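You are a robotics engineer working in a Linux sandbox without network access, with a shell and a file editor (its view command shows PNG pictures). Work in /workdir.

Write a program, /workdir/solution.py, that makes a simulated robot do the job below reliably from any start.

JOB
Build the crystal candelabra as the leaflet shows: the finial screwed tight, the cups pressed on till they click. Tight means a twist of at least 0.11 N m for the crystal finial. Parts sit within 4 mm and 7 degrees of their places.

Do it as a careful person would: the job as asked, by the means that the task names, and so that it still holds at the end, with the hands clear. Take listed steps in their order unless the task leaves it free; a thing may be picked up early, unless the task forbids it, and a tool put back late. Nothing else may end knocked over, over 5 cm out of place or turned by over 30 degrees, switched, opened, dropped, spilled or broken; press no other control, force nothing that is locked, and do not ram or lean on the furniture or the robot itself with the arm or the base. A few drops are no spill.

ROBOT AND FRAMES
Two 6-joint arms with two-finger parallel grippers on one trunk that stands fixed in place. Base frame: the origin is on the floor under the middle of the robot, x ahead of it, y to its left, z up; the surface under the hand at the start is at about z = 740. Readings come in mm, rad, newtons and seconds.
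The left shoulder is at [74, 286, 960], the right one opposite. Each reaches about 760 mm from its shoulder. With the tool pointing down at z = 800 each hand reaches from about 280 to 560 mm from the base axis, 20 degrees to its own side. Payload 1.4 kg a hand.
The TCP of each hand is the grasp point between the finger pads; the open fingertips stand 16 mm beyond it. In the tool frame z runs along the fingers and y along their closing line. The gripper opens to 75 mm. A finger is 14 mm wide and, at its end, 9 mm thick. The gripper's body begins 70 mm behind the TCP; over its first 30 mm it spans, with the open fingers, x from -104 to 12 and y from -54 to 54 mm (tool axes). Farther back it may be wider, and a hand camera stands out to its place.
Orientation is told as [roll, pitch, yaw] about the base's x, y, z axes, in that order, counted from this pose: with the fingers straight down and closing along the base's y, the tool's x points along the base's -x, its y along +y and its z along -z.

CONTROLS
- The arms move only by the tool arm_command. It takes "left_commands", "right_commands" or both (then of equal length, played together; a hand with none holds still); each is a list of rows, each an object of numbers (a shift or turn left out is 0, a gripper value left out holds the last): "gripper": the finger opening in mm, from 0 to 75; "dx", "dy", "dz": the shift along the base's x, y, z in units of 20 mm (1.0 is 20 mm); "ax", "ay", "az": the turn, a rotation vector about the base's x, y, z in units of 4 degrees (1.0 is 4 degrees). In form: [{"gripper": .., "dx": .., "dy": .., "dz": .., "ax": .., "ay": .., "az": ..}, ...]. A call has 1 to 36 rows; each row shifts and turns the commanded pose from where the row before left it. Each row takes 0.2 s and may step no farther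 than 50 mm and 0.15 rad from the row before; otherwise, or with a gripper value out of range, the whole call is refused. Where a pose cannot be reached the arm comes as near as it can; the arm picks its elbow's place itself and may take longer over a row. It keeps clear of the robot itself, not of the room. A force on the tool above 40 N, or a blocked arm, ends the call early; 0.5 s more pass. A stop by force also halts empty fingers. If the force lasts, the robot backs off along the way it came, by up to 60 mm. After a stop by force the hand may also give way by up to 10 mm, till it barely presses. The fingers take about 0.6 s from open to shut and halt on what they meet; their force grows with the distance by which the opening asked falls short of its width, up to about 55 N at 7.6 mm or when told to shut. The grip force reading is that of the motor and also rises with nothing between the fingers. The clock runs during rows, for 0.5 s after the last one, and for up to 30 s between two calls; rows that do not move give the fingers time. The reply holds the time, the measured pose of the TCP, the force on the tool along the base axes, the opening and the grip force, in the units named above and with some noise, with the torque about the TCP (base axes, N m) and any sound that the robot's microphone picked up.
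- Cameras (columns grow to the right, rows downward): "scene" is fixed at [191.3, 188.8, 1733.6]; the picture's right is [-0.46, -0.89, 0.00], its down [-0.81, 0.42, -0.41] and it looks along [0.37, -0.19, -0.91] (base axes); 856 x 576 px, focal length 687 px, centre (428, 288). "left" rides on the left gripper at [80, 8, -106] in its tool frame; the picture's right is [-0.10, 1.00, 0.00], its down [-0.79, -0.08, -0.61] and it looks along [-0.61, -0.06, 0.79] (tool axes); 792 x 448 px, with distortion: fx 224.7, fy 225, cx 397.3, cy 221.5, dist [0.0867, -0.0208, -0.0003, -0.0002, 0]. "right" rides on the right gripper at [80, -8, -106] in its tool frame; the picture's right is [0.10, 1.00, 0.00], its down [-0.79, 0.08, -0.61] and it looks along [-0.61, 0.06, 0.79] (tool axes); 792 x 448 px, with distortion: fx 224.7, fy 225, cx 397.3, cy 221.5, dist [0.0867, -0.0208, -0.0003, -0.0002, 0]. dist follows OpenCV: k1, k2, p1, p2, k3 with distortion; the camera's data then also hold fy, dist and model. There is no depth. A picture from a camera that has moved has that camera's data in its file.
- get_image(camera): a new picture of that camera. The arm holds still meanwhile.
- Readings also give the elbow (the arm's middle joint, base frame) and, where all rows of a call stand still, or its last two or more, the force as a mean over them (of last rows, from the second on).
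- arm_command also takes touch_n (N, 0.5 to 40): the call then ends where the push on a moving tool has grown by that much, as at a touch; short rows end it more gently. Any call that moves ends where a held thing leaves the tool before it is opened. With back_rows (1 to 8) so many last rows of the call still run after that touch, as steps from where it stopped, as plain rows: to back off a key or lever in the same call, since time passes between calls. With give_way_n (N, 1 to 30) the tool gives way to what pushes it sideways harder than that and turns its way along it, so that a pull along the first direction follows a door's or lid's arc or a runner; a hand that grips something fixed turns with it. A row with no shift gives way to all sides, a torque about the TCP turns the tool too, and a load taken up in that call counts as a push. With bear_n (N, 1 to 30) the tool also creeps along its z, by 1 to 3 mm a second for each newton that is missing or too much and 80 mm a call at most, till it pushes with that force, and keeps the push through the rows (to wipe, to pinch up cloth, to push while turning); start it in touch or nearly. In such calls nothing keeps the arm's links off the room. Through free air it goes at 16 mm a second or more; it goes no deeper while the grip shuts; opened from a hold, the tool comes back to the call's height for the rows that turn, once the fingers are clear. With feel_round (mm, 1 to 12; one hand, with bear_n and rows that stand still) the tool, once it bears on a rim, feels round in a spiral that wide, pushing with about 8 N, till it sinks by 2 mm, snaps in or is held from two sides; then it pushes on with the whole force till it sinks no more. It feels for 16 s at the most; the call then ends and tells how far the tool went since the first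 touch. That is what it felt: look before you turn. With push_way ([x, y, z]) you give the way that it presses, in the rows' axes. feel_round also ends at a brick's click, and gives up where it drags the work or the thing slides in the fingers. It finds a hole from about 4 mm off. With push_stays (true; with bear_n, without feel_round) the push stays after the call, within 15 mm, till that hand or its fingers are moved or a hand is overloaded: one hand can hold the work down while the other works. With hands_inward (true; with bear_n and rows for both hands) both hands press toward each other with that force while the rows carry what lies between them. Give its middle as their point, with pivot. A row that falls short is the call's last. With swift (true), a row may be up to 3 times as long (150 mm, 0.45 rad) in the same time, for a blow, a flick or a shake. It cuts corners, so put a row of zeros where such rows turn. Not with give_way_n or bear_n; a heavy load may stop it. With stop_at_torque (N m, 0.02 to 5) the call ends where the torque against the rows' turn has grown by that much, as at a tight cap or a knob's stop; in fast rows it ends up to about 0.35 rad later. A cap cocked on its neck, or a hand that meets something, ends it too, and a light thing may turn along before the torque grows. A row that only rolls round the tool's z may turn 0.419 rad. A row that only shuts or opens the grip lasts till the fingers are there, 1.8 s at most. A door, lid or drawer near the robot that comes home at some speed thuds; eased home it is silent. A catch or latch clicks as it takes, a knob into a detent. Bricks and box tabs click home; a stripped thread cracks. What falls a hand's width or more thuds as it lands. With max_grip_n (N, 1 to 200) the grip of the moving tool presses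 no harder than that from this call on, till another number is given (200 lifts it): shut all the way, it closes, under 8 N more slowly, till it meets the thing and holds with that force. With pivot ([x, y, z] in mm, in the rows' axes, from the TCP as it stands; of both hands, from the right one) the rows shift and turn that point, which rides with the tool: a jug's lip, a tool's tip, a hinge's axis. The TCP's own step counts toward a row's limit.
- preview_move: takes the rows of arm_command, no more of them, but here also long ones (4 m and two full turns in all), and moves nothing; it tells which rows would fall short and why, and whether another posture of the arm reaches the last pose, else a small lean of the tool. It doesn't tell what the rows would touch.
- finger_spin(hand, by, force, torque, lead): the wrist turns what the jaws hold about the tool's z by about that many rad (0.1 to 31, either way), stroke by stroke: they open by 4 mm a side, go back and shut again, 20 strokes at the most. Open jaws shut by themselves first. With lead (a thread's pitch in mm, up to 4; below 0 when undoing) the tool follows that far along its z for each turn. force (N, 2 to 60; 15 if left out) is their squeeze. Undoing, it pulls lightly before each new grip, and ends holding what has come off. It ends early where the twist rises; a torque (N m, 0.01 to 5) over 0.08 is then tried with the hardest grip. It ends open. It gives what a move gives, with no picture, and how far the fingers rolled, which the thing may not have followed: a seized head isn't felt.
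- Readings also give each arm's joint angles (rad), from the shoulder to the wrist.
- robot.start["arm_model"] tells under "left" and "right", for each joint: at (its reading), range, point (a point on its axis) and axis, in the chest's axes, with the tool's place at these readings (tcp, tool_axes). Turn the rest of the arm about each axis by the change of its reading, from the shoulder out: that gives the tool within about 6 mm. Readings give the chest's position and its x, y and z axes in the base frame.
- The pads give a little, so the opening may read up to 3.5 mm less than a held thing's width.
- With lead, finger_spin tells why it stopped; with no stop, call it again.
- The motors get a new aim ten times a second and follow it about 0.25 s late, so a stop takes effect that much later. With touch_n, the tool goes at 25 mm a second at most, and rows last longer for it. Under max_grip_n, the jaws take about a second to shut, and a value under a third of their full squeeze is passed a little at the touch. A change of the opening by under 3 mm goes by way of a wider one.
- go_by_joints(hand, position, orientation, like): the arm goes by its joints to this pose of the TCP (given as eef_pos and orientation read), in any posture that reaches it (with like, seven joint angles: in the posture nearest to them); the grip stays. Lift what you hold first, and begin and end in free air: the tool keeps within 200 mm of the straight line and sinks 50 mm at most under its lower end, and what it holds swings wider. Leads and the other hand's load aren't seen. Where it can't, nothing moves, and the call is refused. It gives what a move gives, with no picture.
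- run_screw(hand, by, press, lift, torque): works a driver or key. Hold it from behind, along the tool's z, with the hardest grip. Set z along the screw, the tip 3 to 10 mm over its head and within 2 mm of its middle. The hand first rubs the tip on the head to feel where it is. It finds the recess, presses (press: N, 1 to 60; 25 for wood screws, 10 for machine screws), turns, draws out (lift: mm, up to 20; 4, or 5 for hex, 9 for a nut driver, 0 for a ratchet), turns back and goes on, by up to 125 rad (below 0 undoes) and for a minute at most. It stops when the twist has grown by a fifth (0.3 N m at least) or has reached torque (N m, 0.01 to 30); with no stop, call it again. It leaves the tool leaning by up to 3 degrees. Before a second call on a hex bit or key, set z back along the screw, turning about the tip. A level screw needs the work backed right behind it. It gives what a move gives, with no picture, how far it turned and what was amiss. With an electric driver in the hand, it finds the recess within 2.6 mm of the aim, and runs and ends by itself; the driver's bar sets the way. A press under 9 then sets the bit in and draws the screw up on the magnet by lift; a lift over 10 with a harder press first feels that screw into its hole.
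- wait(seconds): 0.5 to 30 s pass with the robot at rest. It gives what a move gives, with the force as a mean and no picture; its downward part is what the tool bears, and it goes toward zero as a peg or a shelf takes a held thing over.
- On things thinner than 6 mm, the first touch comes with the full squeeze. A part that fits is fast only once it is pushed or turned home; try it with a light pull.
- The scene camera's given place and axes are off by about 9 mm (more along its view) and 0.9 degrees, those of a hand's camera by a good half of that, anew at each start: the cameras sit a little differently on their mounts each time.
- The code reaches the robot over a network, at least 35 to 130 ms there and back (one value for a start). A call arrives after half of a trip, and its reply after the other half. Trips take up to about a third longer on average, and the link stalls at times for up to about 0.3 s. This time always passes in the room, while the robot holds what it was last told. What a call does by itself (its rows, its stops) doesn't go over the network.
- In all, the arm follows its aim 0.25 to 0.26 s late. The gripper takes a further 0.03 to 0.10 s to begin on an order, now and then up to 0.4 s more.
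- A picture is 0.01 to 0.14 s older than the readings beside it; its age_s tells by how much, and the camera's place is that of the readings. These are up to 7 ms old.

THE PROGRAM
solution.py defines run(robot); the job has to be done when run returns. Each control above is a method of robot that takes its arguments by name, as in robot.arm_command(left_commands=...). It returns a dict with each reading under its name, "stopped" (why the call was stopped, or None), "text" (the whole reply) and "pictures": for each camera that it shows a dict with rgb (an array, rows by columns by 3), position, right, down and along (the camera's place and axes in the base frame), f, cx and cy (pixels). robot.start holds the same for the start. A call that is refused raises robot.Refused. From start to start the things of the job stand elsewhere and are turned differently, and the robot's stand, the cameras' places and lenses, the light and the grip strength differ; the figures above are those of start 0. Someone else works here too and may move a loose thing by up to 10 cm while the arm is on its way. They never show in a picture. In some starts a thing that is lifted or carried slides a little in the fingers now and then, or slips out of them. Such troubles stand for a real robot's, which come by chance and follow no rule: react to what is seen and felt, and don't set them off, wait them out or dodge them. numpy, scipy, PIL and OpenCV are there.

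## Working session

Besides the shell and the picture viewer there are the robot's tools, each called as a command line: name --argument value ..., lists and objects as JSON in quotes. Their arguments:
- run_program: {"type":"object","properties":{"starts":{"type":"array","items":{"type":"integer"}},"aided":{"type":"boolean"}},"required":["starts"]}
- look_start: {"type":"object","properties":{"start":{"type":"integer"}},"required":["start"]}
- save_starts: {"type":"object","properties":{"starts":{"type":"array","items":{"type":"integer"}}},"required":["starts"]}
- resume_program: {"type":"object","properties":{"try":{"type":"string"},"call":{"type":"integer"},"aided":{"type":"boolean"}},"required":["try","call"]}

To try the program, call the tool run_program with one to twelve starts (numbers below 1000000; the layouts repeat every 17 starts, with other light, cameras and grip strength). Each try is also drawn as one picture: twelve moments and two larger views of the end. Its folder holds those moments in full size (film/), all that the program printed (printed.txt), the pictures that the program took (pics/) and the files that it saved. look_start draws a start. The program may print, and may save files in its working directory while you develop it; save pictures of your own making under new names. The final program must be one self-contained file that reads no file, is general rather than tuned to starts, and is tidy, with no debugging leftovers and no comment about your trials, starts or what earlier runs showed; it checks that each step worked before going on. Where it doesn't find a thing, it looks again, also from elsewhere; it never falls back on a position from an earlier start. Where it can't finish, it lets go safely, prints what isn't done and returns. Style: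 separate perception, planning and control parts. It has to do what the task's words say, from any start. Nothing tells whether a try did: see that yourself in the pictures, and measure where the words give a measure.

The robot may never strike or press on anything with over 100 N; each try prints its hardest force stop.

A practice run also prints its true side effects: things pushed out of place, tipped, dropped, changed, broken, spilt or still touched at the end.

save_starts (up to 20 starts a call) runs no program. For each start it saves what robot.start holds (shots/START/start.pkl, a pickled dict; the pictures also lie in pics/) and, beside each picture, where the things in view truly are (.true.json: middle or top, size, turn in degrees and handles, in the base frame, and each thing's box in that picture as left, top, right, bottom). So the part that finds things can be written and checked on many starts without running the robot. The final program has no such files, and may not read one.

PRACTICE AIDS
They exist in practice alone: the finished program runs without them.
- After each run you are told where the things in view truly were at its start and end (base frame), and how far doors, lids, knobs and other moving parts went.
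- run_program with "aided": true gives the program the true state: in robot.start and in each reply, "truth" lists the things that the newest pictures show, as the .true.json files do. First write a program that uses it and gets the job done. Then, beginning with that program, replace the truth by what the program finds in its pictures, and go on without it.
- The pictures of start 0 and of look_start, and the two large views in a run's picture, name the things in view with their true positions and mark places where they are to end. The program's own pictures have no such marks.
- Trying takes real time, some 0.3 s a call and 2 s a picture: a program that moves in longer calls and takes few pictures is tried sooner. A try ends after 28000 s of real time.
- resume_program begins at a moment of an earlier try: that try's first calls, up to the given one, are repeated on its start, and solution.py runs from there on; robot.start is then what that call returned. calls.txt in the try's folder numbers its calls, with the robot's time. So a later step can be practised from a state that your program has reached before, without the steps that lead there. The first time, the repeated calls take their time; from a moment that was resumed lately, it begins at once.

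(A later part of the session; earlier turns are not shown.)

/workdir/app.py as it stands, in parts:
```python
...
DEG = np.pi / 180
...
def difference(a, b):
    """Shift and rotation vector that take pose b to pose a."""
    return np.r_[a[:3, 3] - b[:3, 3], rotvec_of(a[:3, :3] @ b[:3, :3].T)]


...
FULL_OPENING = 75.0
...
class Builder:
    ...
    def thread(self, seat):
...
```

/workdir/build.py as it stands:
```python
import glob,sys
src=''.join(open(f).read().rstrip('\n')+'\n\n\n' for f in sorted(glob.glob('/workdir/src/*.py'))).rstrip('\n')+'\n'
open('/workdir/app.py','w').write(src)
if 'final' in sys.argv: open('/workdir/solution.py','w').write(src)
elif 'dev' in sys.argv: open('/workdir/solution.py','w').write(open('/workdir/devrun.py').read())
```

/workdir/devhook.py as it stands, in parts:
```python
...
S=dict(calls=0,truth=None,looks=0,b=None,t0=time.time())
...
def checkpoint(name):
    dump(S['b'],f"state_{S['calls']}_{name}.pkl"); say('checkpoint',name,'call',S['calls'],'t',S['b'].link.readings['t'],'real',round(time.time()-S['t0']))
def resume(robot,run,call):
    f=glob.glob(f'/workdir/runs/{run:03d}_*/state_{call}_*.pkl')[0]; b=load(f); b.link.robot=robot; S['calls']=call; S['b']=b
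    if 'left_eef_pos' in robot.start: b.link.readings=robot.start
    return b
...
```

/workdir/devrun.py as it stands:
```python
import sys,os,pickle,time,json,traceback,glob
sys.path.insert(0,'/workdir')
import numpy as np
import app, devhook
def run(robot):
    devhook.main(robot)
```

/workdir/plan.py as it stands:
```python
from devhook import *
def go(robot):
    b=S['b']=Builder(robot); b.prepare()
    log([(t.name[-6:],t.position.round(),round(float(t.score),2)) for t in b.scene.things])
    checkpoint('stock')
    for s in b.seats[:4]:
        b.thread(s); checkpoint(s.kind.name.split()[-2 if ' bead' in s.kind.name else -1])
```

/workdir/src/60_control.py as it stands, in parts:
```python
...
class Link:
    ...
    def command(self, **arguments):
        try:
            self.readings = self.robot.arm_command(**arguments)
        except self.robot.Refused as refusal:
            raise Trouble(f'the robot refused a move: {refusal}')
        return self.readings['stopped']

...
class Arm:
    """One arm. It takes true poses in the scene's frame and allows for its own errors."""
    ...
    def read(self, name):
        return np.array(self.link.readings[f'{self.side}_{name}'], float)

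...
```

```bash
cd /workdir; cat src/38_scene.py src/40_arm_model.py src/50_plan.py
```

```text
class Trouble(Exception):
    """A step did not work. The message says what was seen or felt."""


class Scene:
    """What is known of the mat and the things on it, kept up to date from the hand cameras."""

    SEEN = 0.3

    def __init__(self, link, arms):
        self.link, self.arms = link, arms
        self.mat = None
        self.things = []

    @property
    def level(self):
        return self.mat.position[2]

    def of_kind(self, kind):
        return [thing for thing in self.things if thing.kind is kind]

    def hands(self):
        return [piece for arm in self.arms for piece in arm.gripper.pieces]

    def views(self, arms):
        return [View(self.link.picture(arm.side), arm.gripper.camera) for arm in arms]

    def find_mat(self, views):
        """Fixes the common frame by the mat, as both hands see it."""
        rough = rough_mat(views, TABLE_HEIGHT)
        if rough is None:
            return False
        guesses = [arm.gripper.world for arm in self.arms]
        results = []
        for nudge in ((0, 0), (25, 0), (-25, 0), (0, 30), (0, -30)):
            mat = Body('mat', MAT, rough @ pose((*nudge, 0)))
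            for arm, guess in zip(self.arms, guesses):
                arm.gripper.world = guess
            loose = {mat: freedom(60, 0, 8, lift=12),
                     **{arm.gripper: freedom(6, 3, 3) for arm in self.arms}}
            outlines = fit(views, [mat], loose, (50, 30, 16, 8, 3), self.hands())
            results.append((min(outline.support(mat)[0] for outline in outlines), mat,
                            [(arm.gripper.world, arm.gripper.doubt) for arm in self.arms]))
            if results[-1][0] > 0.55:
                break
        support, mat, hands = max(results, key=lambda result: result[0])
        for arm, guess, (frame, doubt) in zip(self.arms, guesses, hands):
            arm.gripper.world, arm.gripper.doubt = (frame if support > self.SEEN else guess), doubt
            if support > self.SEEN:
                arm.learn()
        self.mat = mat if support > self.SEEN else None
        return self.mat is not None

    def look(self, arms, loose=None, reaches=(10, 5, 3)):
        """Takes a picture with each arm, and fits the hands and the loose things to them."""
        loose, views = loose or {}, self.views(arms)
        hands = {arm.gripper: arm.doubt() for arm in arms}
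        grippers = [arm.gripper for arm in self.arms]
        unsure = [thing for thing in self.things if any(
            body in grippers or loose.get(body, [0])[0] > 2 for body in thing.lineage())]
        steady = [self.mat] + [thing for thing in self.things if thing not in unsure]
        wide = max(doubt[:3].max() + 200 * doubt[3:].max() for doubt in hands.values())
        fit(views, steady, hands, (30, 16, 8) if wide > 9 else (14, 7), self.hands() + unsure)
        outlines = fit(views, [self.mat] + self.things, {**hands, **loose}, reaches, self.hands())
        for arm, outline in zip(arms, outlines):
            if outline.misfit(0.6)[2].mean() > self.SEEN:
                arm.learn()
            arm.refresh()
        return outlines

    def snapshot(self, arm):
        """A view from where the arm is now, that stays valid when the arm has moved on."""
        view = self.look([arm])[0].view
        view.camera = Body('camera', world=view.camera.world)
        view.covers = [Body(piece.name, piece.solids, piece.world) for piece in self.hands()
                       if piece is not arm.gripper.camera]
        return view

    def take_stock(self, views, wanted):
        """Adds as many things of each kind as wanted, if the views show them."""
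        for group in ((FOOT,), (RACK,), (CROWN,), (DROP, CANDLE), BEADS + (FINIAL, CUP)):
            kinds = [kind for kind in group if wanted.get(kind)]
            if not kinds:
                continue
            covers = [thing for thing in self.things if not (kinds[0].sunk and thing.kind is RACK)]
            blinds = [blind_spots(view, covers) for view in views]
            found = []
            for kind in kinds:
                for rack in self.of_kind(RACK) if kind.sunk else [None]:
                    floor = rack.world @ pose((40, 0, 0)) if rack else self.mat.world
                    found += candidates(views, blinds, kind, floor, self.things,
                                        (55, 105) if rack else MAT_SIZE / 2 + 40)
            missing = dict(wanted)
            for score, body in sorted(found, key=lambda result: -result[0]):
                if score > self.SEEN and missing[body.kind] and not self.crowded(body):
                    missing[body.kind] -= 1
                    body.score = score
                    self.things.append(body)

    def crowded(self, body):
        """Whether another thing takes up the room of this one."""
        for thing in self.things:
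            points = unplace(body.world, place(thing.world, thing.kind.skin))
            if thing.kind is RACK and body.kind.sunk:
                continue
            radius = min(body.kind.radius, 60) - 4
            if ((np.hypot(*points[:, :2].T) < radius) & (np.abs(points[:, 2] - body.kind.height / 2)
                                                         < body.kind.height / 2 + 2)).any():
                return True
        return False


class Chain:
    """An arm's joints, as the robot describes them."""

    def __init__(self, start, side):
        model = start['arm_model'][side]
        self.used = np.nonzero(np.any(model['axis'], axis=1))[0]
        chest = pose(start['chest position'], np.array(start['chest axes']).T)
        self.rest = np.array(model['at'])[self.used]
        self.low, self.high = np.array(model['range'])[self.used].T
        self.points = place(chest, model['point'])[self.used]
        self.axes = unit(np.array(model['axis'])[self.used] @ chest[:3, :3].T)
        self.tool = chest @ pose(model['tcp'], turn(rotvec_of(np.array(model['tool_axes']).T)))

    def forward(self, angles):
        """The tool's pose, its Jacobian, and a point on each joint's axis."""
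        rotation, shift = np.eye(3), np.zeros(3)
        points, axes = np.zeros((2, len(angles), 3))
        for i, change in enumerate(angles - self.rest):
            points[i], axes[i] = rotation @ self.points[i] + shift, rotation @ self.axes[i]
            rotation = rotation @ turn(self.axes[i] * change)
            shift = points[i] - rotation @ self.points[i]
        tool = pose(shift, rotation) @ self.tool
        return tool, np.c_[np.cross(axes, tool[:3, 3] - points), axes].T, points

    def solve(self, goal, angles):
        """The joint angles nearest to the given ones that reach the goal, or None."""
        scale = np.repeat([1, 200], 3)
        for _ in range(25):
            tool, jacobian, _ = self.forward(angles)
            error, jacobian = difference(goal, tool) * scale, jacobian * scale[:, None]
            if np.abs(error).max() < 0.3:
                return angles
            step = np.linalg.solve(jacobian.T @ jacobian + 20 * np.eye(6), jacobian.T @ error)
            moved = np.clip(angles + step / max(1, 2 * np.abs(step).max()), self.low, self.high)
            if np.abs(moved - angles).max() < 1e-4:
                break
            angles = moved
        return None

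    def margin(self, angles):
        """How far the nearest joint is from its stop, or the elbow from being stretched out."""
        return min((angles - self.low).min(), (self.high - angles).min(), angles[2] - 0.35)


class Deviation:
    """How the hand's true pose differs from the motors' reading, learnt from the pictures.

    A Kalman filter holds the joints' offsets, their sag, the offsets of hand and base, and a
    remainder that counts only near the pose of the last picture.
    """

    LASTING = np.r_[np.full(6, 2 * DEG), 0.005, 0.005, 0.02, np.full(3, 4), np.full(3, DEG),
                    np.full(3, 8)]
    PASSING = freedom(0.9, 0.2, 0.2)
    LINK_WEIGHTS = np.array([0, 12.7, 9.8, 3.9, 3.9, 6.9])

    def __init__(self, chain):
        self.chain, self.seen_at = chain, np.eye(4)
        self.state = np.zeros(len(self.LASTING) + 6)
        self.covariance = np.diag(np.r_[self.LASTING, self.PASSING] ** 2)

    def _model(self, angles):
        tool, jacobian, points = self.chain.forward(angles)
        centres = (points + np.vstack([points[1:], tool[:3, 3]])) / 2
        torques = [self.LINK_WEIGHTS[i:] @ np.cross(centres[i:] - points[i], -UP)
                   @ jacobian[3:, i] / 1000 for i in (1, 2, 3)]
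        rates = np.hstack([jacobian, jacobian[:, 1:4] * torques, np.kron(np.eye(2), tool[:3, :3]),
                           np.eye(6, 3), np.eye(6)])
        away = np.linalg.norm(difference(tool, self.seen_at) * np.repeat([1, 200], 3))
        keep = np.r_[np.ones(len(self.LASTING)), np.full(6, np.exp(-away / 120))]
        covariance = self.covariance * np.outer(keep, keep)
        covariance[-6:, -6:] += np.diag((1.02 - keep[-1] ** 2) * self.PASSING ** 2)
        return tool, rates, self.state * keep, covariance

    def at(self, angles):
        """The step from the read pose to the true one, and its standard deviation."""
        _, rates, state, covariance = self._model(angles)
        return rates @ state, np.sqrt(np.diag(rates @ covariance @ rates.T))

    def learn(self, angles, step, doubt):
        self.seen_at, rates, state, covariance = self._model(angles)
        noise = np.diag(doubt ** 2 + freedom(0.1, 0.02, 0.02) ** 2)
        gain = covariance @ rates.T @ np.linalg.inv(rates @ covariance @ rates.T + noise)
        self.state = state + gain @ (step - rates @ state)
        self.covariance = covariance - gain @ rates @ covariance


# ========================================================================= planning


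def tool_axes(yaw, tilt):
    """The fingers pointing down, tilted forward and then turned about the vertical."""
    return turn(UP * yaw) @ turn((0, -tilt, 0)) @ FINGERS_DOWN


def grip_pose(kind, base, yaw, tilt):
    """The hand's pose for holding an upright part whose base is at that point."""
    axes = tool_axes(yaw, tilt)
    return pose(base + UP * kind.grip_height - axes[:, 2] * kind.grip_depth, axes)


def raised(frame, height):
    return shifted(frame, UP * height)


def drawn_back(frame, distance):
    return frame @ pose((0, 0, -distance))


def between(start, end, spacing):
    """Poses from start to end at about that spacing, a degree counting as 3 mm."""
    step = difference(end, start)
    count = int(np.ceil(max(np.linalg.norm(step[:3]), 170 * np.linalg.norm(step[3:]), 1) / spacing))
    return [stepped(start, step * k / count) for k in range(1, count + 1)]


def carrying(hand, part, goal):
    """The hand's pose that stands the part which it holds upright with its base at the goal."""
    held = hand @ part.local
    hand = turned(hand, swing(held[:3, 2], UP), held[:3, 3])
    return shifted(hand, goal - held[:3, 3])


class Space:
    """The room that one hand has among the things, the other hand and further points."""

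    def __init__(self, scene, arm, opening=None, leave=(), other_hand=True, points=()):
        gripper = arm.gripper
        self.scene, self.arm = scene, arm
        self.shells = gripper.shells(arm.width if opening is None else opening)
        clouds = [np.reshape(points, (-1, 3))]
        for thing in scene.things:
            if thing.parent is gripper and thing not in leave:
                self.shells.append((thing.local, thing.kind.envelope))
            elif thing not in leave:
                clouds.append(place(thing.world, thing.kind.skin))
        for other in scene.arms:
            if other_hand and other is not arm:
                clouds.append(place(other.gripper.world, other.gripper.skin(other.width)))
        self.points = np.vstack(clouds)
        self.corners = np.vstack([place(frame, hull.corners) for frame, hull in self.shells])

    def clearance(self, hand):
        """The distance from the hand in that pose to the nearest thing."""
        points = unplace(hand, self.points)
        beyond = unplace(self.scene.mat.world, place(hand, self.corners))[:, 0].max()
        nearest = min(60.0, MAT_SIZE[0] / 2 + 70 - beyond)
        for frame, hull in self.shells:
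            local = unplace(frame, points)
            local = local[((local - hull.centre) ** 2).sum(axis=1) < (hull.radius + nearest) ** 2]
            if len(local):
                nearest = min(nearest, hull.distance(local).min())
        return nearest

    def height(self, hand):
        return place(hand, self.corners)[:, 2].min() - self.scene.level

    def strain(self, poses):
        """A cost for working in these poses: high near the joints' stops or near other things."""
        margin = 1.0
        for hand in poses:
            margin = min(margin, self.arm.margin(hand))
            if margin < 0.02:
                return np.inf
        gap = min(self.clearance(hand) for hand in poses)
        return 0.1 / min(margin, 0.5) + 12 / min(gap, 25) if gap > 1.5 else np.inf

    def route(self, goal):
        """The shortest clear way to the goal through a few raised or drawn-in poses."""
        start = self.arm.gripper.world
        gap = min(16, self.clearance(start) - 1, self.clearance(goal) - 1)
        floor = min(20, self.height(start) - 1, self.height(goal) - 1)
        inward = [unit((self.arm.shoulder - end[:3, 3]) * (1, 1, 0)) for end in (start, goal)]
        tops = max(start[2, 3], goal[2, 3]) + np.array([0, 35, 70, 120])
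        sides = [[end] + [shifted(end, UP * max(top - end[2, 3], 0) + way * back)
                          for top in (0, *tops) for back in (0, 70, 140) if top > end[2, 3] or back]
                 for end, way in zip((start, goal), inward)]
        ways = [[start, a, b, goal] for a in sides[0] for b in sides[1]]
        ways.sort(key=lambda way: sum(np.linalg.norm(a[:3, 3] - b[:3, 3]) + 10 * (a is not b)
                                      for a, b in zip(way, way[1:])))
        known = {}

        def clear(a, b):
            if (id(a), id(b)) not in known:
                known[id(a), id(b)] = a is b or (
                    all(self.height(hand) > floor and self.clearance(hand) > gap
                        for hand in between(a, b, 14))
                    and all(self.arm.margin(hand) > 0 for hand in between(a, b, 70)))
            return known[id(a), id(b)]

        for _, a, b, _ in ways:
            if clear(start, a) and clear(b, goal) and clear(a, b):
                return [hand for hand in (a, b) if hand is not start and hand is not goal] + [goal]
        raise Trouble(f'the {self.arm.side} hand has no clear way')


class Seat:
    """A place for one part of a kind on the thing that bears it.

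    The part's base enters depth above its place and is let go release above it.
    """

    def __init__(self, kind, bearer, local, depth, tilts, release=None):
        self.kind, self.bearer, self.local, self.depth = kind, bearer, local, depth
        self.tilts = np.array(tilts) * DEG
        self.part = None

    @property
    def world(self):
        return self.bearer.world @ self.local

    def point(self, height=0.0):
        return place(self.world, UP * height)

    def release(self, tilt):
        """How far above its place the part is let go, for the rod must not meet the hand."""
        if self.kind not in BEADS:
            return 0.0
        room = 56 / np.cos(tilt) + self.kind.grip_height + self.kind.grip_depth * np.cos(tilt)
        return max(0.0, self.depth - room)


class Stance:
    """Which arm moves a part, how its hand is tilted, and its yaw at either end."""

    def __init__(self, arm, tilt, pick_yaw, seat_yaw):
        self.arm, self.tilt, self.pick_yaw, self.seat_yaw = arm, tilt, pick_yaw, seat_yaw


LOOK_HEIGHT, HOVER = 55.0, 12.0


def pick_poses(part, yaw, tilt):
    grip = grip_pose(part.kind, part.position, yaw, tilt)
    return [raised(grip, max(LOOK_HEIGHT, part.kind.sunk + 15)), raised(grip, 25), grip]


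def seat_poses(seat, yaw, tilt):
    low = grip_pose(seat.kind, seat.point(seat.release(tilt)), yaw, tilt)
    high = grip_pose(seat.kind, seat.point(seat.depth + HOVER), yaw, tilt)
    return [high, *between(high, low, 30), drawn_back(low, 45)]


def yaws_towards(arm, point):
    radial = np.arctan2(*(point - arm.shoulder)[1::-1])
    return [(radial + off, 0.5 * off ** 2) for off in np.arange(-72, 73, 12) * DEG]


def choose_stance(scene, part, seat):
    """The easiest way for either arm to take the part to its seat."""
    kind, options = part.kind, []
    for arm in scene.arms:
        at_part = Space(scene, arm, kind.width + 20, [part], other_hand=False)
        at_seat = Space(scene, arm, kind.width + 12, [part], other_hand=False)
        for rank, tilt in enumerate(seat.tilts):
            picks = [(cost + at_part.strain(pick_poses(part, yaw, tilt)), yaw)
                     for yaw, cost in yaws_towards(arm, part.position)]
            picks = sorted(pick for pick in picks if np.isfinite(pick[0]))
            for pick_cost, pick_yaw in picks if kind.yaw_period else picks[:1]:
                yaws = yaws_towards(arm, seat.point())
                if kind.yaw_period:
                    radial = yaws[len(yaws) // 2][0]
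                    off = wrapped(pick_yaw + yaw_of(seat.world) - yaw_of(part.world) - radial,
                                  kind.yaw_period)
                    yaws = [(radial + off, 0.5 * off ** 2)]
                options += [(0.15 * rank + pick_cost + cost + at_seat.strain(seat_poses(seat, yaw, tilt)),
                             Stance(arm, tilt, pick_yaw, yaw)) for yaw, cost in yaws]
    cost, stance = min(options, key=lambda option: option[0], default=(np.inf, None))
    if not np.isfinite(cost):
        raise Trouble(f'no hand can take the {part.name} to its place')
    stance.cost = cost
    return stance


def choose_watch_pose(scene, arm, worker, poses, opening, points):
    """A pose from which the arm's camera sees the points across the working hand's line of sight.

    The working hand goes through the poses, and works in the first.
    """
    target = points.mean(axis=0)
    sweep_points = np.vstack([place(hand, worker.gripper.skin(opening)) for hand in poses])
    space = Space(scene, arm, FULL_OPENING, other_hand=False, points=np.vstack([sweep_points, points]))
    covers = [Body('', [hull], poses[0] @ frame) for frame, hull in worker.gripper.shells(opening)]
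    covers += [thing for thing in scene.things if worker.gripper not in thing.lineage()]
    other_sight = unit((target - place(poses[0], worker.gripper.camera.local[:3, 3])) * (1, 1, 0))
    options = [arm.gripper.world]
    for yaw, _ in yaws_towards(arm, target)[1::2] + yaws_towards(arm, target)[6:7]:
        for tilt, back, up in ((25, 70, 50), (25, 105, 70), (35, 80, 30), (35, 115, 50),
                               (35, 150, 70)):
            options.append(pose(target - heading(yaw) * back + UP * up, tool_axes(yaw, tilt * DEG)))
    costs = []
    for hand in options:
        eye = hand @ arm.gripper.camera.local
        sight = target - eye[:3, 3]
        cost = (np.linalg.norm(sight) / 120 + 2.5 * (unit(sight * (1, 1, 0)) @ other_sight) ** 2
                + 6 * (1 - unit(sight) @ eye[:3, 2]) - 0.3 * (hand is options[0]))
        costs.append(cost)
    best = (np.inf, None)
    for i in np.argsort(costs):
        hand = options[i]
        if costs[i] < best[0] and space.clearance(hand) > 22 and arm.margin(hand) > 0.03:
            own = [Body('', [hull], hand @ frame) for frame, hull in arm.gripper.shells(FULL_OPENING)[1:]]
            hidden = behind(place(hand, arm.gripper.camera.local[:3, 3]), points, covers + own)
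            best = min(best, (costs[i] + 3 * hidden.mean(), hand), key=lambda option: option[0])
    if best[1] is None:
        raise Trouble(f'the {arm.side} hand finds no place to watch from')
    return best[1]
```

```bash
cd /workdir; cat src/60_control.py src/70_job.py devhook.py dv.py tools.py
```

```text
# ========================================================================== control


class Link:
    """The robot, and its latest readings."""

    def __init__(self, robot):
        self.robot, self.readings = robot, robot.start

    def command(self, **arguments):
        try:
            self.readings = self.robot.arm_command(**arguments)
        except self.robot.Refused as refusal:
            raise Trouble(f'the robot refused a move: {refusal}')
        return self.readings['stopped']

    def picture(self, camera):
        return self.robot.get_image(camera=camera)['pictures'][camera]


class Arm:
    """One arm. It takes true poses in the scene's frame and allows for its own errors."""

    MAX_ROWS = 36

    def __init__(self, link, side):
        self.link, self.side = link, side
        self.chain = Chain(link.readings, side)
        self.shoulder = self.chain.points[0]
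        self.deviation = Deviation(self.chain)
        self.aim = self.reading
        picture = link.readings['pictures'][side]
        axes = turn(rotvec_of(np.array([picture[key] for key in ('right', 'down', 'along')]).T))
        self.gripper = Gripper(side, self.reading, pose(picture['position'], axes))

    def read(self, name):
        return np.array(self.link.readings[f'{self.side}_{name}'], float)

    @property
    def reading(self):
        return pose(self.read('eef_pos'),
                    Rotation.from_euler('xyz', self.read('orientation')).as_matrix() @ FINGERS_DOWN)

    @property
    def angles(self):
        return self.read('joint angles')[self.chain.used]

    @property
    def width(self):
        return float(self.read('width'))

    def refresh(self):
        self.gripper.world = stepped(self.reading, self.deviation.at(self.angles)[0])
        self.gripper.open_to(self.width)

    def doubt(self):
        return 1.5 * self.deviation.at(self.angles)[1] + freedom(0.7, 0.15, 0.15)

    def learn(self):
        """Takes the gripper's present pose as what a picture has shown."""
        self.deviation.learn(self.angles, difference(self.gripper.world, self.reading),
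                             self.gripper.doubt)

    def _solve(self, hand):
        """The reading and the joint angles at which the hand truly has that pose."""
        angles = self.angles
        for _ in range(2):
            reading = stepped(hand, -self.deviation.at(angles)[0])
            solved = self.chain.solve(reading, angles)
            if solved is None:
                return reading, None
            angles = solved
        return stepped(hand, -self.deviation.at(angles)[0]), angles

    def margin(self, hand):
        angles = self._solve(hand)[1]
        return -1.0 if angles is None else self.chain.margin(angles)

    def play(self, aims, grip=None, **options):
        """Sends one row for each aim. Returns why the robot stopped early, if it did."""
        stopped = None
        while aims and not stopped:
            rows = []
            for aim in aims[:self.MAX_ROWS]:
                step = difference(aim, self.aim) / np.repeat([20, 4 * DEG], 3)
                rows.append(dict(zip(('dx', 'dy', 'dz', 'ax', 'ay', 'az'), map(float, step))))
                self.aim = aim
            if grip is not None:
                rows[0]['gripper'] = float(np.clip(grip, 0, FULL_OPENING))
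            aims = aims[self.MAX_ROWS:]
            stopped = self.link.command(**{f'{self.side}_commands': rows}, **options)
        if stopped:
            self.aim = self.reading
        self.refresh()
        return stopped

    def move(self, poses, pace=30.0, grip=None, **options):
        """Goes through the poses by at most pace a row, setting off and arriving gently."""
        aims = [self.aim]
        for hand in poses:
            start, step = aims[-1], difference(self._solve(hand)[0], aims[-1])
            count = len(between(start, stepped(start, step), pace))
            shares = np.r_[0.5, np.ones(count - 1), 0.5] if count > 1 else np.ones(1)
            aims += [stepped(start, step * share) for share in np.cumsum(shares) / shares.sum()]
        return self.play(aims[1:], grip, **options)

    def nudge(self, step, pace=8.0, **options):
        """Moves the aim by that shift and turn, keeping whatever lag the joints have."""
        return self.play(between(self.aim, stepped(self.aim, step), pace), **options)

    def settle(self, hand, tolerance=0.6, tries=4):
        """Makes up for the joints' friction until the hand is in that pose."""
        wanted = self._solve(hand)[0]
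        for _ in range(tries):
            error = difference(wanted, self.reading)
            if np.linalg.norm(error * np.repeat([1, 60], 3)) < tolerance:
                break
            if np.linalg.norm(difference(stepped(self.aim, error), wanted)[:3]) > 16:
                raise Trouble(f'the {self.side} hand does not follow')
            stopped = self.nudge(error)
            if stopped:
                raise Trouble(f'the {self.side} hand stopped: {stopped}')

    def set_grip(self, width, **options):
        return self.play([self.aim], width, **options)


# ========================================================================== the job


class Builder:
    """Takes the leaflet's steps one by one, and checks each."""

    def __init__(self, robot):
        self.link = Link(robot)
        self.arms = [Arm(self.link, side) for side in ('left', 'right')]
        self.scene = Scene(self.link, self.arms)
        self.seats = []

    def other(self, arm):
        return self.arms[arm is self.arms[0]]

    def travel(self, arm, goal, grip=None):
        space = Space(self.scene, arm, None if grip is None else max(grip, arm.width))
        loaded = any(thing.parent is arm.gripper for thing in self.scene.things)
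        stopped = arm.move(space.route(goal), 26 if loaded else 40, grip)
        if stopped:
            raise Trouble(f'the {arm.side} hand stopped on its way: {stopped}')

    def prepare(self):
        """Calibrates the cameras, and finds the mat and the kit."""
        scene, pictures = self.scene, self.link.readings['pictures']
        views = [View(pictures[arm.side], arm.gripper.camera) for arm in self.arms]
        for arm, view in zip(self.arms, views):
            if calibrate_mount(arm.gripper, [view]) < 0.5:
                raise Trouble(f'the {arm.side} fingers are not made out')
        if not scene.find_mat(views):
            raise Trouble('the mat is not found')
        views = []
        for across in (230, 110):
            for arm, sign in zip(self.arms, (1, -1)):
                spot = place(scene.mat.world, (-110 if across > 200 else -130, sign * across, 215))
                yaw = yaw_of(scene.mat.world) - sign * (0 if across > 200 else 10 * DEG)
                self.travel(arm, pose(spot, tool_axes(yaw, 18 * DEG)), 20)
            views += [scene.snapshot(arm) for arm in self.arms]
        scene.take_stock(views, {kind: kind.count for kind in (FOOT, RACK, CROWN, DROP, CANDLE, FINIAL, CUP) + BEADS})
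        self.foot, self.crown = scene.of_kind(FOOT)[0], scene.of_kind(CROWN)[0]
        height = COLLAR_HEIGHT
        for kind in BEADS + (CROWN,):
            self.seats.append(Seat(kind, self.foot, pose(UP * height), ROD_HEIGHT - height,
                                   (35, 40, 30) if kind is CROWN else (45, 40, 35)))
            height += kind.height
        self.seats.append(Seat(FINIAL, self.foot, pose(UP * height), ROD_HEIGHT - height, (40, 35, 45)))

    def pick(self, stance, part):
        arm, kind = stance.arm, part.kind
        self.travel(arm, pick_poses(part, stance.pick_yaw, stance.tilt)[0], kind.width + 20)
        outlines = self.scene.look([arm], {part: freedom(4, 0, 3 if kind.yaw_period else 0, lift=0)}, (16, 8, 3))
        if mean_support(outlines, part) < Scene.SEEN:
            raise Trouble(f'the {part.name} is not where it was')
        grip = grip_pose(kind, part.position, stance.pick_yaw, stance.tilt)
        arm.move([raised(grip, 6)], 16)
        arm.settle(raised(grip, 6), 1.0)
        outlines = self.scene.look([arm], {part: freedom(0.7, 0, 1 if kind.yaw_period else 0, lift=0)})
        if mean_support(outlines, part) < Scene.SEEN:
            raise Trouble(f'the {part.name} is not between the fingers')
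        arm.settle(grip_pose(kind, part.position, stance.pick_yaw, stance.tilt), 0.8)
        arm.set_grip(0, max_grip_n=kind.squeeze)
        if abs(arm.width - kind.width) > 5:
            raise Trouble(f'the fingers closed to {arm.width} mm on the {part.name}')
        part.rest_on(arm.gripper)
        part.local[1, 3] = 0
        stopped = arm.move([raised(arm.gripper.world, kind.sunk + 25)], 10)
        if stopped:
            raise Trouble(stopped)

    def align(self, stance, part, seat, gap):
        """Brings the part that the hand holds over its seat, gap above where it enters."""
        arm = stance.arm
        for turn_number in range(6):
            slip = freedom(2.5, 3, 3) if turn_number == 0 else freedom(1, 1, 1)
            if not part.kind.yaw_period:
                slip[5] = 1e-5
            outlines = self.scene.look(self.arms, {part: slip, self.foot: freedom(1, lift=0)})
            if mean_support(outlines, part) < Scene.SEEN:
                raise Trouble(f'the {part.name} is not seen in the hand')
            error = part.position - seat.point(seat.depth + gap)
            print('align', np.round(error, 2), round(lean_of(part.world) / DEG, 1))
            if np.linalg.norm(error[:2]) < 0.6 and abs(error[2]) < 2:
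                return
            arm.settle(carrying(arm.gripper.world, part, seat.point(seat.depth + gap)), 0.45, 5)

    def bring(self, part, seat):
        stance = choose_stance(self.scene, part, seat)
        arm, kind = stance.arm, part.kind
        print(part.name, arm.side, np.round(np.degrees([stance.tilt, stance.pick_yaw, stance.seat_yaw])), round(stance.cost, 2))
        poses = seat_poses(seat, stance.seat_yaw, stance.tilt)
        points = np.array([seat.point(seat.depth + height) for height in np.linspace(-10, kind.height + 5, 8)])
        watch = choose_watch_pose(self.scene, self.other(arm), arm, poses + pick_poses(part, stance.pick_yaw, stance.tilt),
                                  kind.width + 12, np.vstack([points + 8 * heading(a) for a in range(0, 6)]))
        if watch is not self.other(arm).gripper.world:
            self.travel(self.other(arm), watch, FULL_OPENING)
        self.pick(stance, part)
        self.travel(arm, carrying(poses[0], part, seat.point(seat.depth + HOVER)))
        self.align(stance, part, seat, 4)
        return stance

    def thread(self, seat):
        part = self.scene.of_kind(seat.kind)[0]
        stance = self.bring(part, seat)
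        arm = stance.arm
        arm.nudge(np.r_[0, 0, -14, 0, 0, 0], 3)
        low = carrying(arm.gripper.world, part, seat.point(seat.release(stance.tilt) + 1))
        arm.nudge(np.r_[0, 0, low[2, 3] - arm.gripper.world[2, 3], 0, 0, 0], 6)
        self.scene.look(self.arms, {part: freedom(1, 1, 1), self.foot: freedom(1, 0.5, lift=0)})
        arm.set_grip(part.kind.width + 12)
        part.rest_on(self.foot, seat.local)
        arm.move([drawn_back(arm.gripper.world, 45)], 16)
        self.scene.look(self.arms, {part: freedom(1, 1, 3 if part is self.crown else 0), self.foot: freedom(1, lift=0)})
        seat.part = part
import os,pickle,time,json,traceback,glob,sys
import numpy as np, cv2
import app
from app import *
np.set_printoptions(precision=1,suppress=True,linewidth=200)
U=np.r_[1,1,1,DEG,DEG,DEG]
S=dict(calls=0,truth=None,looks=0,b=None,t0=time.time())
LOG=None
def log(*a):
    print(*a,file=LOG,flush=True)
def say(*a):
    print(*a); log('##',*a)
app.print=say
class Spy:
    def __init__(s,r): s.r=r; s.start=r.start; s.Refused=r.Refused; S['truth']=r.start.get('truth')
    def __getattr__(s,name):
        f=getattr(s.r,name)
        def call(**k):
            rep=f(**k); S['calls']+=1
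            if rep.get('truth'): S['truth']=rep['truth']
            if name!='get_image':
                for h in('left','right'):
                    if h+'_commands' in k or k.get('hand')==h or name=='wait':
                        rows=k.get(h+'_commands',[]); d=np.array([[r.get(x,0) for x in('dx','dy','dz','ax','ay','az')] for r in rows]).reshape(-1,6).sum(0)*np.repeat([20,4],3)
                        arm=[a for a in S['b'].arms if a.side==h][0] if S['b'] else None
                        rd=pose(rep[h+'_eef_pos'],Rotation.from_euler('xyz',rep[h+'_orientation']).as_matrix()@FINGERS_DOWN)
                        log(f"{S['calls']} t{rep['t']} {h[0]} n{len(rows)} d{d} at{rd[:3,3]} lag{difference(rd,arm.aim)/U if arm else ''} F{rep[h+'_contact_force']} T{rep[h+'_ft_torque']} w{rep[h+'_width']} g{rep[h+'_grip_force']}",{a:b for a,b in k.items() if 'commands' not in a} or '',rep['stopped'] or '',[l for l in rep['text'].split('\n') if any(x in l.lower() for x in('sound','click','thud','heard','crack'))] or '')
                S.setdefault('replies',[]).append((S['calls'],k,{a:b for a,b in rep.items() if a!='pictures'}))
            return rep
        return call
def paint(o,k=2):
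    im=cv2.resize(o.view.rgb.astype(np.uint8),None,fx=k,fy=k,interpolation=cv2.INTER_CUBIC)
    pts,e,w=o.misfit(.6)
    for (u,v),ww in zip(o.view.project(pts),w): cv2.circle(im,(int((u+.5)*k*8-4),int((v+.5)*k*8-4)),7,(0,255,0) if ww>.4 else (255,60,60),-1,cv2.LINE_AA,3)
    return im[::-1,::-1]
KEY={'foot':'foot','crown':'crown'}
def true_err(body,foot):
    T=S['truth']
    if not T or foot is None: return ''
    f=[t for t in T if 'foot' in t['name']]; c=[t for t in T if body.name in t['name']]
    if not f or not c: return ''
    mine=place(body.world,UP*body.kind.height/2)-place(foot.world,UP*90)
    t=min(c,key=lambda t:np.linalg.norm(np.subtract(t['centre'],f[0]['centre'])-mine))
    return f"err{mine-np.subtract(t['centre'],f[0]['centre'])} true{t['centre']} tilt{t['tilt']} yaw{t['yaw']}"
def dump(obj,path):
    b=S['b']; r=b.link.robot; rd=b.link.readings; b.link.robot=None; b.link.readings={k:v for k,v in rd.items() if k!='pictures'}
    class P(pickle.Pickler):
        def persistent_id(s,o):
            if isinstance(o,Kind): return [k for k,v in vars(app).items() if v is o][0]
            if isinstance(o,(Lathe,Hull)):
                for k,v in vars(app).items():
                    if isinstance(v,Kind) and any(o is x for x in v.solids): return (k,[o is x for x in v.solids].index(True))
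    with open(path,'wb') as f: P(f).dump(obj)
    b.link.robot=r; b.link.readings=rd
def load(path):
    class Q(pickle.Unpickler):
        def persistent_load(s,p):
            if isinstance(p,str): return getattr(app,p)
            L=getattr(app,p[0]).solids; return L[min(p[1],len(L)-1)]
    obj=Q(open(path,'rb')).load()
    b=obj[0] if isinstance(obj,tuple) else obj
    for t in b.scene.things: t.solids=list(t.kind.solids)
    return obj
_look=Scene.look; _pic=Link.picture
def picture(self,c):
    p=_pic(self,c); S['pics'][c]=dict(p); return p
def look(self,arms,loose=None,*a,**k):
    S['looks']+=1; n=S['looks']; S['pics']={}; pred=[x.gripper.world for x in arms]; before={b:b.local.copy() for b in loose or {}}; t=time.process_time()
    dump((S['b'],arms,loose,a,k,S['truth']),f'looks/{n:03d}.pkl')
    out=_look(self,arms,loose,*a,**k); t=time.process_time()-t
    for c,p in S['pics'].items(): p['rgb']=cv2.imencode('.png',p['rgb'],[cv2.IMWRITE_PNG_COMPRESSION,1])[1]
    pickle.dump((S['pics'],S['truth']),open(f'looks/{n:03d}.pics','wb'))
    cv2.imwrite(f'looks/{n:03d}.jpg',np.vstack([paint(o) for o in out])[...,::-1],[cv2.IMWRITE_JPEG_QUALITY,88])
    log(f"  LOOK {n} cpu{t:.1f}",*[f"{x.side[0]} q{o.misfit(.6)[2].mean():.2f}/{len(o.points)} d{difference(x.gripper.world,p)/U}" for x,o,p in zip(arms,out,pred)])
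    foot=(self.of_kind(FOOT)+[None])[0]
    for b in loose or {}:
        par=b.parent.world if b.parent else np.eye(4)
        log(f"     {b.name}",*[f"{o.support(b)[0]:.2f}/{o.support(b)[1]}" for o in out],f"moved{difference(b.world,par@before[b])/U} +-{b.doubt/U} at{b.position} lean{lean_of(b.world)/DEG:.1f}",true_err(b,foot) if b is not foot else [ (t['centre'],t['yaw'],t['tilt']) for t in S['truth'] or [] if 'foot' in t['name']])
    return out
def checkpoint(name):
    dump(S['b'],f"state_{S['calls']}_{name}.pkl"); say('checkpoint',name,'call',S['calls'],'t',S['b'].link.readings['t'],'real',round(time.time()-S['t0']))
def resume(robot,run,call):
    f=glob.glob(f'/workdir/runs/{run:03d}_*/state_{call}_*.pkl')[0]; b=load(f); b.link.robot=robot; S['calls']=call; S['b']=b
    if 'left_eef_pos' in robot.start: b.link.readings=robot.start
    return b
def main(robot):
    global LOG
    LOG=open('dev.log','w'); os.makedirs('looks',exist_ok=True); Scene.look=look; Link.picture=picture; S['t0']=time.time()
    g={}; exec(open('/workdir/plan.py').read(),g)
    try: g['go'](Spy(robot))
    except Exception: say(traceback.format_exc())
    finally:
        pickle.dump(S.get('replies',[]),open('replies.pkl','wb'))
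        if S['b']: checkpoint('end')
from app import *
from tools import start,truth,camR,save,grid,flip,crop
import glob,time,sys,pickle
np.set_printoptions(precision=2,suppress=True,linewidth=170)
U=np.r_[1,1,1,DEG,DEG,DEG]
def toolpose(rd,h): return pose(rd[h+'_eef_pos'],Rotation.from_euler('xyz',rd[h+'_orientation']).as_matrix()@FINGERS_DOWN)
def paint(o,k=2,box=None):
    im=cv2.resize(o.view.rgb.astype(np.uint8),None,fx=k,fy=k,interpolation=cv2.INTER_CUBIC)
    pts,e,w=o.misfit(.6)
    for (u,v),ww in zip(o.view.project(pts),w): cv2.circle(im,(int((u+.5)*k*8-4),int((v+.5)*k*8-4)),8,(0,255,0) if ww>.4 else (255,60,60),-1,cv2.LINE_AA,3)
    if box: im=im[max(box[1],0)*k:box[3]*k,max(box[0],0)*k:box[2]*k]
    return flip(im)
def draw(view,bodies,others=(),k=2,box=None,clear=False):
    o=Outline(view,bodies,others,clear=clear); o.search(3); return paint(o,k,box)
import pickle, json, numpy as np, cv2, glob
from PIL import Image
def start(n): return pickle.load(open(f'/workdir/shots/{n}/start.pkl','rb'))
def truth(n):
    out=[]
    for c in ('scene','left','right'):
        for t in json.load(open(f'/workdir/shots/{n}/pics/000_{c}.true.json'))['things']:
            if not any(o['name']==t['name'] and np.allclose(o['centre'],t['centre']) for o in out): out.append(t)
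    return out
def save(name,img): Image.fromarray(np.ascontiguousarray(img).astype(np.uint8)).save(f'/workdir/tmp/{name}.png')
def up(img,k): return cv2.resize(img,None,fx=k,fy=k,interpolation=cv2.INTER_CUBIC)
def grid(imgs,cols):
    h=max(i.shape[0] for i in imgs); w=max(i.shape[1] for i in imgs)
    rows=(len(imgs)+cols-1)//cols
    g=np.zeros((rows*h,cols*w,3),np.uint8)
    for k,i in enumerate(imgs):
        if i.ndim==2: i=np.dstack([i]*3)
        g[k//cols*h:k//cols*h+i.shape[0],k%cols*w:k%cols*w+i.shape[1]]=i
    return g
def log(run): return pickle.load(open(glob.glob(f'/workdir/runs/{run:03d}_*/log.pkl')[0],'rb'))
def pics(run): return [(c,p,d) for d in log(run) if 'pictures' in d for c,p in d['pictures'].items()]
def flip(im): return np.ascontiguousarray(im[::-1,::-1])
from scipy.spatial.transform import Rotation as Rot
np.set_printoptions(precision=2,suppress=True,linewidth=170)
def camR(p):
    R=np.array([p['right'],p['down'],p['along']]).T
    u,_,v=np.linalg.svd(R); return u@v
def proj(p,X,R=None,C=None):
    R=camR(p) if R is None else R; C=np.array(p['position']) if C is None else C
    Y=(np.asarray(X,float)-C)@R; x=Y[...,0]/Y[...,2]; y=Y[...,1]/Y[...,2]
    if 'dist' in p:
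        k1,k2,p1,p2,k3=p['dist']; r2=x*x+y*y; d=1+k1*r2+k2*r2*r2
        x,y=x*d+2*p1*x*y+p2*(r2+2*x*x),y*d+p1*(r2+2*y*y)+2*p2*x*y
    return np.stack([p['f']*x+p['cx'],p.get('fy',p['f'])*y+p['cy']],-1)
def circ(c,r,n=40):
    a=np.linspace(0,2*np.pi,n,endpoint=False); return np.array(c)+np.c_[r*np.cos(a),r*np.sin(a),0*a]
def crop(im,x0,y0,x1,y1,k,ticks=10,fl=False):
    c=cv2.resize(im[y0:y1,x0:x1],None,fx=k,fy=k,interpolation=cv2.INTER_CUBIC)
    if fl: c=flip(c)
    H,W=c.shape[:2]
    if ticks:
      for x in range((x0//ticks+1)*ticks,x1,ticks):
        u=int((x-x0+.5)*k); u=W-u if fl else u; cv2.line(c,(u,0),(u,6),(0,255,0)); cv2.putText(c,str(x),(u-12,18),0,.35,(0,255,0))
      for y in range((y0//ticks+1)*ticks,y1,ticks):
        v=int((y-y0+.5)*k); v=H-v if fl else v; cv2.line(c,(0,v),(6,v),(0,255,0)); cv2.putText(c,str(y),(8,v+4),0,.35,(0,255,0))
    return c
def rays(p,uv,R=None):
    R=camR(p) if R is None else R
    K=np.array([[p['f'],0,p['cx']],[0,p.get('fy',p['f']),p['cy']],[0,0,1]])
    xy=cv2.undistortPointsIter(np.asarray(uv,float).reshape(-1,1,2),K,np.array(p.get('dist',np.zeros(5))),None,None,(3,50,1e-9)).reshape(-1,2)
    return np.c_[xy,np.ones(len(xy))]@R.T
def back(p,uv,z,R=None,C=None):
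    C=np.array(p['position']) if C is None else C
    d=rays(p,uv,R); return C+d*((z-C[2])/d[:,2])[:,None]
```

View /workdir/start0/pics/000_scene.png

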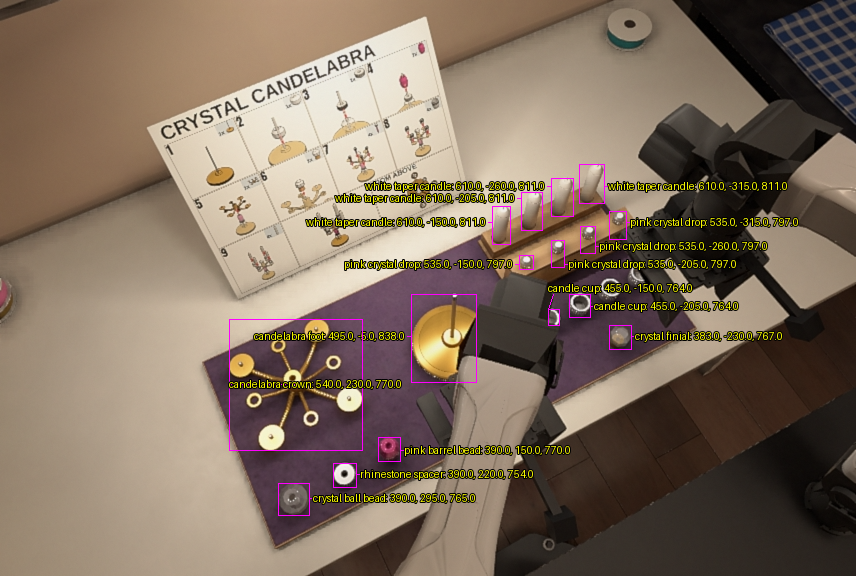

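```bash
cd /workdir; ls runs runs/007_start0 tmp | head -120; cat runs/007_start0/dev.log | cut -c1-260; cat runs/007_start0/calls.txt | cut -c1-200
```

```text
runs:
002_start14
003_start14
005_start0
006_start0
006_start2
006_start3
006_start5
007_start0

runs/007_start0:
calls.txt
dev.log
film
film.png
looks
pics
printed.txt
replies.pkl
solution.py
state_8_end.pkl
state_8_stock.pkl

tmp:
a.png
b.png
c.png
leaf.png
1 t3.2 l n7 d[114.9 175.6  -6.5  -0.7 -20.1  -0.2] at[386.1 220.7 963.3] lag[ 1.2  0.7 -2.   0.4  0.2  0.2] F[1.2, -0.1, 0.2] T[0.01, 0.03, 0.05] w19.5 g0.2   
2 t4.6 r n4 d[ 61.4 -13.5 -54.8  -0.5 -17.4   1. ] at[ 386.  -236.1  959.3] lag[ 0.4  1.9 -0.2  0.2  0.1  0.2] F[2.9, 0.1, 1.5] T[0.03, 0.03, 0.04] w19.9 g0.0   
  LOOK 1 cpu0.2 l q0.71/206 d[-2.  -1.6 -1.8 -0.7  0.2 -0.2]
  LOOK 2 cpu0.2 r q0.70/224 d[-1.5  0.5 -1.2  0.3  0.3  0.3]
5 t7.1 l n5 d[ -17.9 -121.     2.8    0.1   -0.1   -9.7] at[365.3 100.8 967.5] lag[-1.7  1.7 -0.6 -0.3  0.   0.1] F[-1.3, 2.3, -1.7] T[-0.05, -0.07, -0.01] w19.5 g0.2   
6 t8.8 r n5 d[-18.9 119.7   1.   -0.2  -0.4   9.7] at[ 366.7 -119.3  959.1] lag[-0.  -1.  -1.4  0.4  0.   0.4] F[1.9, 0.3, 0.1] T[0.03, -0.02, 0.05] w19.9 g0.0   
  LOOK 3 cpu0.2 l q0.69/229 d[2.2 0.8 1.7 0.2 0.1 0.2]
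  LOOK 4 cpu0.2 r q0.65/237 d[ 1.  -4.1 -2.9  0.2  0.1 -0. ]
[('foot', array([494.,  -8., 747.]), 0.62), ('rack', array([ 537., -235.,  747.]), 0.54), ('crown', array([537., 227., 747.]), 0.64), ('l drop', array([ 537., -317.,  759.]), 0.56), ('l drop', array([ 536., -262.,  759.]), 0.54), ('l drop', array([ 536., -207.
## checkpoint stock call 8 t 8.8 real 35
## crystal ball bead left [ 45. -14. -35.] 2.54
## Traceback (most recent call last):
  File "/workdir/app.py", line 1241, in command
    self.readings = self.robot.arm_command(**arguments)
                    ~~~~~~~~~~~~~~~~~~~~~~^^^^^^^^^^^^^
  File "/workdir/devhook.py", line 19, in call
    rep=f(**k); S['calls']+=1
    return self._answer()
           ~~~~~~~~~~~~^^
Refused: row 2 steps farther than a row can; nothing moved

During handling of the above exception, another exception occurred:

Traceback (most recent call last):
  File "/workdir/devhook.py", line 90, in main
    try: g['go'](Spy(robot))
         ~~~~~~~^^^^^^^^^^^^
  File "<string>", line 7, in go
  File "/workdir/app.py", line 1459, in thread
    stance = self.bring(part, seat)
  File "/workdir/app.py", line 1451, in bring
    self.travel(self.other(arm), watch, FULL_OPENING)
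    ~~~~~~~~~~~^^^^^^^^^^^^^^^^^^^^^^^^^^^^^^^^^^^^^^
  File "/workdir/app.py", line 1375, in travel
    stopped = arm.move(space.route(goal), 26 if loaded else 40, grip)
  File "/workdir/app.py", line 1334, in move
    return self.play(aims[1:], grip, **options)
           ~~~~~~~~~^^^^^^^^^^^^^^^^^^^^^^^^^^^
  File "/workdir/app.py", line 1320, in play
    stopped = self.link.command(**{f'{self.side}_commands': rows}, **options)
  File "/workdir/app.py", line 1243, in command
    raise Trouble(f'the robot refused a move: {refusal}')
app.Trouble: the robot refused a move: row 2 steps farther than a row can; nothing moved

## checkpoint end call 8 t 8.8 real 49
1 3.2 s arm_command
2 4.6 s arm_command
3 4.8 s get_image
4 5.2 s get_image
5 7.1 s arm_command
6 8.8 s arm_command
7 8.9 s get_image
8 9.3 s get_image
```

```bash
cd /workdir; python3 - <<'E'
import re
p='src/50_plan.py'; s=open(p).read()
s=s.replace('''    """Poses from start to end at about that spacing, a degree counting as 3 mm."""
    step = difference(end, start)
    count = int(np.ceil(max(np.linalg.norm(step[:3]), 170 * np.linalg.norm(step[3:]), 1) / spacing))''','''    """Poses from start to end at about that spacing, a degree counting as 5 mm."""
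    step = difference(end, start)
    count = int(np.ceil(max(np.linalg.norm(step[:3]), 290 * np.linalg.norm(step[3:]), 1) / spacing))''')
open(p,'w').write(s)
p='src/60_control.py'; s=open(p).read()
s=s.replace('''            rows = []
            for aim in aims[:self.MAX_ROWS]:
                step = difference(aim, self.aim) / np.repeat([20, 4 * DEG], 3)
                rows.append(dict(zip(('dx', 'dy', 'dz', 'ax', 'ay', 'az'), map(float, step))))
                self.aim = aim
            if grip is not None:
                rows[0]['gripper'] = float(np.clip(grip, 0, FULL_OPENING))
            aims = aims[self.MAX_ROWS:]
            stopped = self.link.command(**{f'{self.side}_commands': rows}, **options)
''','''            batch, aims = aims[:self.MAX_ROWS], aims[self.MAX_ROWS:]
            steps = [difference(b, a) / np.repeat([20, 4 * DEG], 3)
                     for a, b in zip([self.aim] + batch, batch)]
            rows = [dict(zip(('dx', 'dy', 'dz', 'ax', 'ay', 'az'), map(float, step))) for step in steps]
            if grip is not None:
                rows[0]['gripper'] = float(np.clip(grip, 0, FULL_OPENING))
            stopped = self.link.command(**{f'{self.side}_commands': rows}, **options)
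            self.aim = batch[-1]
''')
open(p,'w').write(s)
p='devhook.py'; s=open(p).read()
s=s.replace("lag{difference(rd,arm.aim)/U if arm else ''}","lag{difference(rd,S['aim'].get(h,rd))/U}")
s=s.replace("class Spy:","""S['aim']={}
_play=Arm.play
def play(self,aims,*a,**k):
    S['aim'][self.side]=aims[-1]; return _play(self,aims,*a,**k)
Arm.play=play
class Spy:""")
open(p,'w').write(s)
E
cat > plan.py <<'E'
from devhook import *
def go(robot):
    b=resume(robot,7,8)
    for s in b.seats[:4]:
        b.thread(s); checkpoint(s.kind.name.split()[-2 if ' bead' in s.kind.name else -1])
E
python3 build.py dev
```

```text
(no output)
```

resume_program --try "007_start0" --call 8 --aided true

```text
start 0: the program ran to its end; ended at 204 s after 142 calls; force stops 0; side effects: none; picture: runs/008_start0/film.png
truly, at the start (base frame, mm): candelabra foot middle [495.0, -5.0, 838.0], turned -90.0 degrees; crystal ball bead middle [390.0, 295.0, 765.0], turned -90.0 degrees; rhinestone spacer middle [390.0, 220.0, 754.0], turned -90.0 degrees; pink barrel bead middle [390.0, 150.0, 770.0], turned -90.0 degrees; candelabra crown middle [540.0, 230.0, 770.0], turned -45.0 degrees; pink crystal drop middle [535.0, -150.0, 797.0], turned -90.0 degrees; white taper candle middle [610.0, -150.0, 811.0], turned -90.0 degrees; pink crystal drop middle [535.0, -205.0, 797.0], turned -90.0 degrees; white taper candle middle [610.0, -205.0, 811.0], turned -90.0 degrees; pink crystal drop middle [535.0, -260.0, 797.0], turned -90.0 degrees; white taper candle middle [610.0, -260.0, 811.0], turned -90.0 degrees; pink crystal drop middle [535.0, -315.0, 797.0], turned -90.0 degrees; white taper candle middle [610.0, -315.0, 811.0], turned -90.0 degrees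; crystal finial middle [383.0, -230.0, 767.0], turned 180.0 degrees; candle cup middle [455.0, -150.0, 764.0], turned 180.0 degrees; candle cup middle [455.0, -205.0, 764.0], turned 180.0 degrees
truly, at the end (base frame, mm): candelabra foot middle [495.0, -5.0, 838.0], turned -90.0 degrees; crystal ball bead middle [708.0, -119.0, 759.0], turned 20.0 degrees; rhinestone spacer middle [495.0, -5.0, 788.0], turned -82.0 degrees; pink barrel bead middle [495.0, -5.0, 817.0], turned -120.0 degrees; candelabra crown middle [495.0, -5.0, 860.0], turned -89.0 degrees; pink crystal drop middle [535.0, -150.0, 797.0], turned -90.0 degrees; white taper candle middle [610.0, -150.0, 811.0], turned -90.0 degrees; pink crystal drop middle [535.0, -205.0, 797.0], turned -90.0 degrees; white taper candle middle [610.0, -205.0, 811.0], turned -90.0 degrees; pink crystal drop middle [535.0, -260.0, 797.0], turned -90.0 degrees; white taper candle middle [610.0, -260.0, 811.0], turned -90.0 degrees; pink crystal drop middle [535.0, -315.0, 797.0], turned -90.0 degrees; white taper candle middle [610.0, -315.0, 811.0], turned -90.0 degrees; crystal finial middle [383.0, -230.0, 767.0], turned 180.0 degrees; candle cup middle [455.0, -150.0, 764.0], turned 180.0 degrees; candle cup middle [455.0, -205.0, 764.0], turned 180.0 degrees
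crystal ball bead left [ 45. -14. -35.] 2.54
align [-1.3  5.5  8.3] 1.8
align [-1.4 -0.4 -0.2] 0.2
align [ 0.6 -1.2  1.6] 0.1
align [-0.8  1.1 -3.8] 0.3
align [0.2 0.3 0.5] 0.2
checkpoint ball call 59 t 70.5 real 79
rhinestone spacer left [ 45. -38. -35.] 2.1
align [0.6 2.5 9.1] 0.7
align [-0.6  0.1 -1.2] 0.1
checkpoint spacer call 89 t 116.1 real 134
pink barrel bead right [45. 54. 22.] 2.35
align [-10.2  -8.6  10.2] 0.6
align [-0.5 -0.2 -1.4] 0.4
checkpoint barrel call 119 t 163.0 real 186
crown left [ 35.   3. -42.] 1.61
align [-5.8  5.2  1.2] 2.0
align [-0.1  0.6 -1.3] 0.2
checkpoint crown call 150 t 203.9 real 230
checkpoint end call 150 t 203.9 real 230
```

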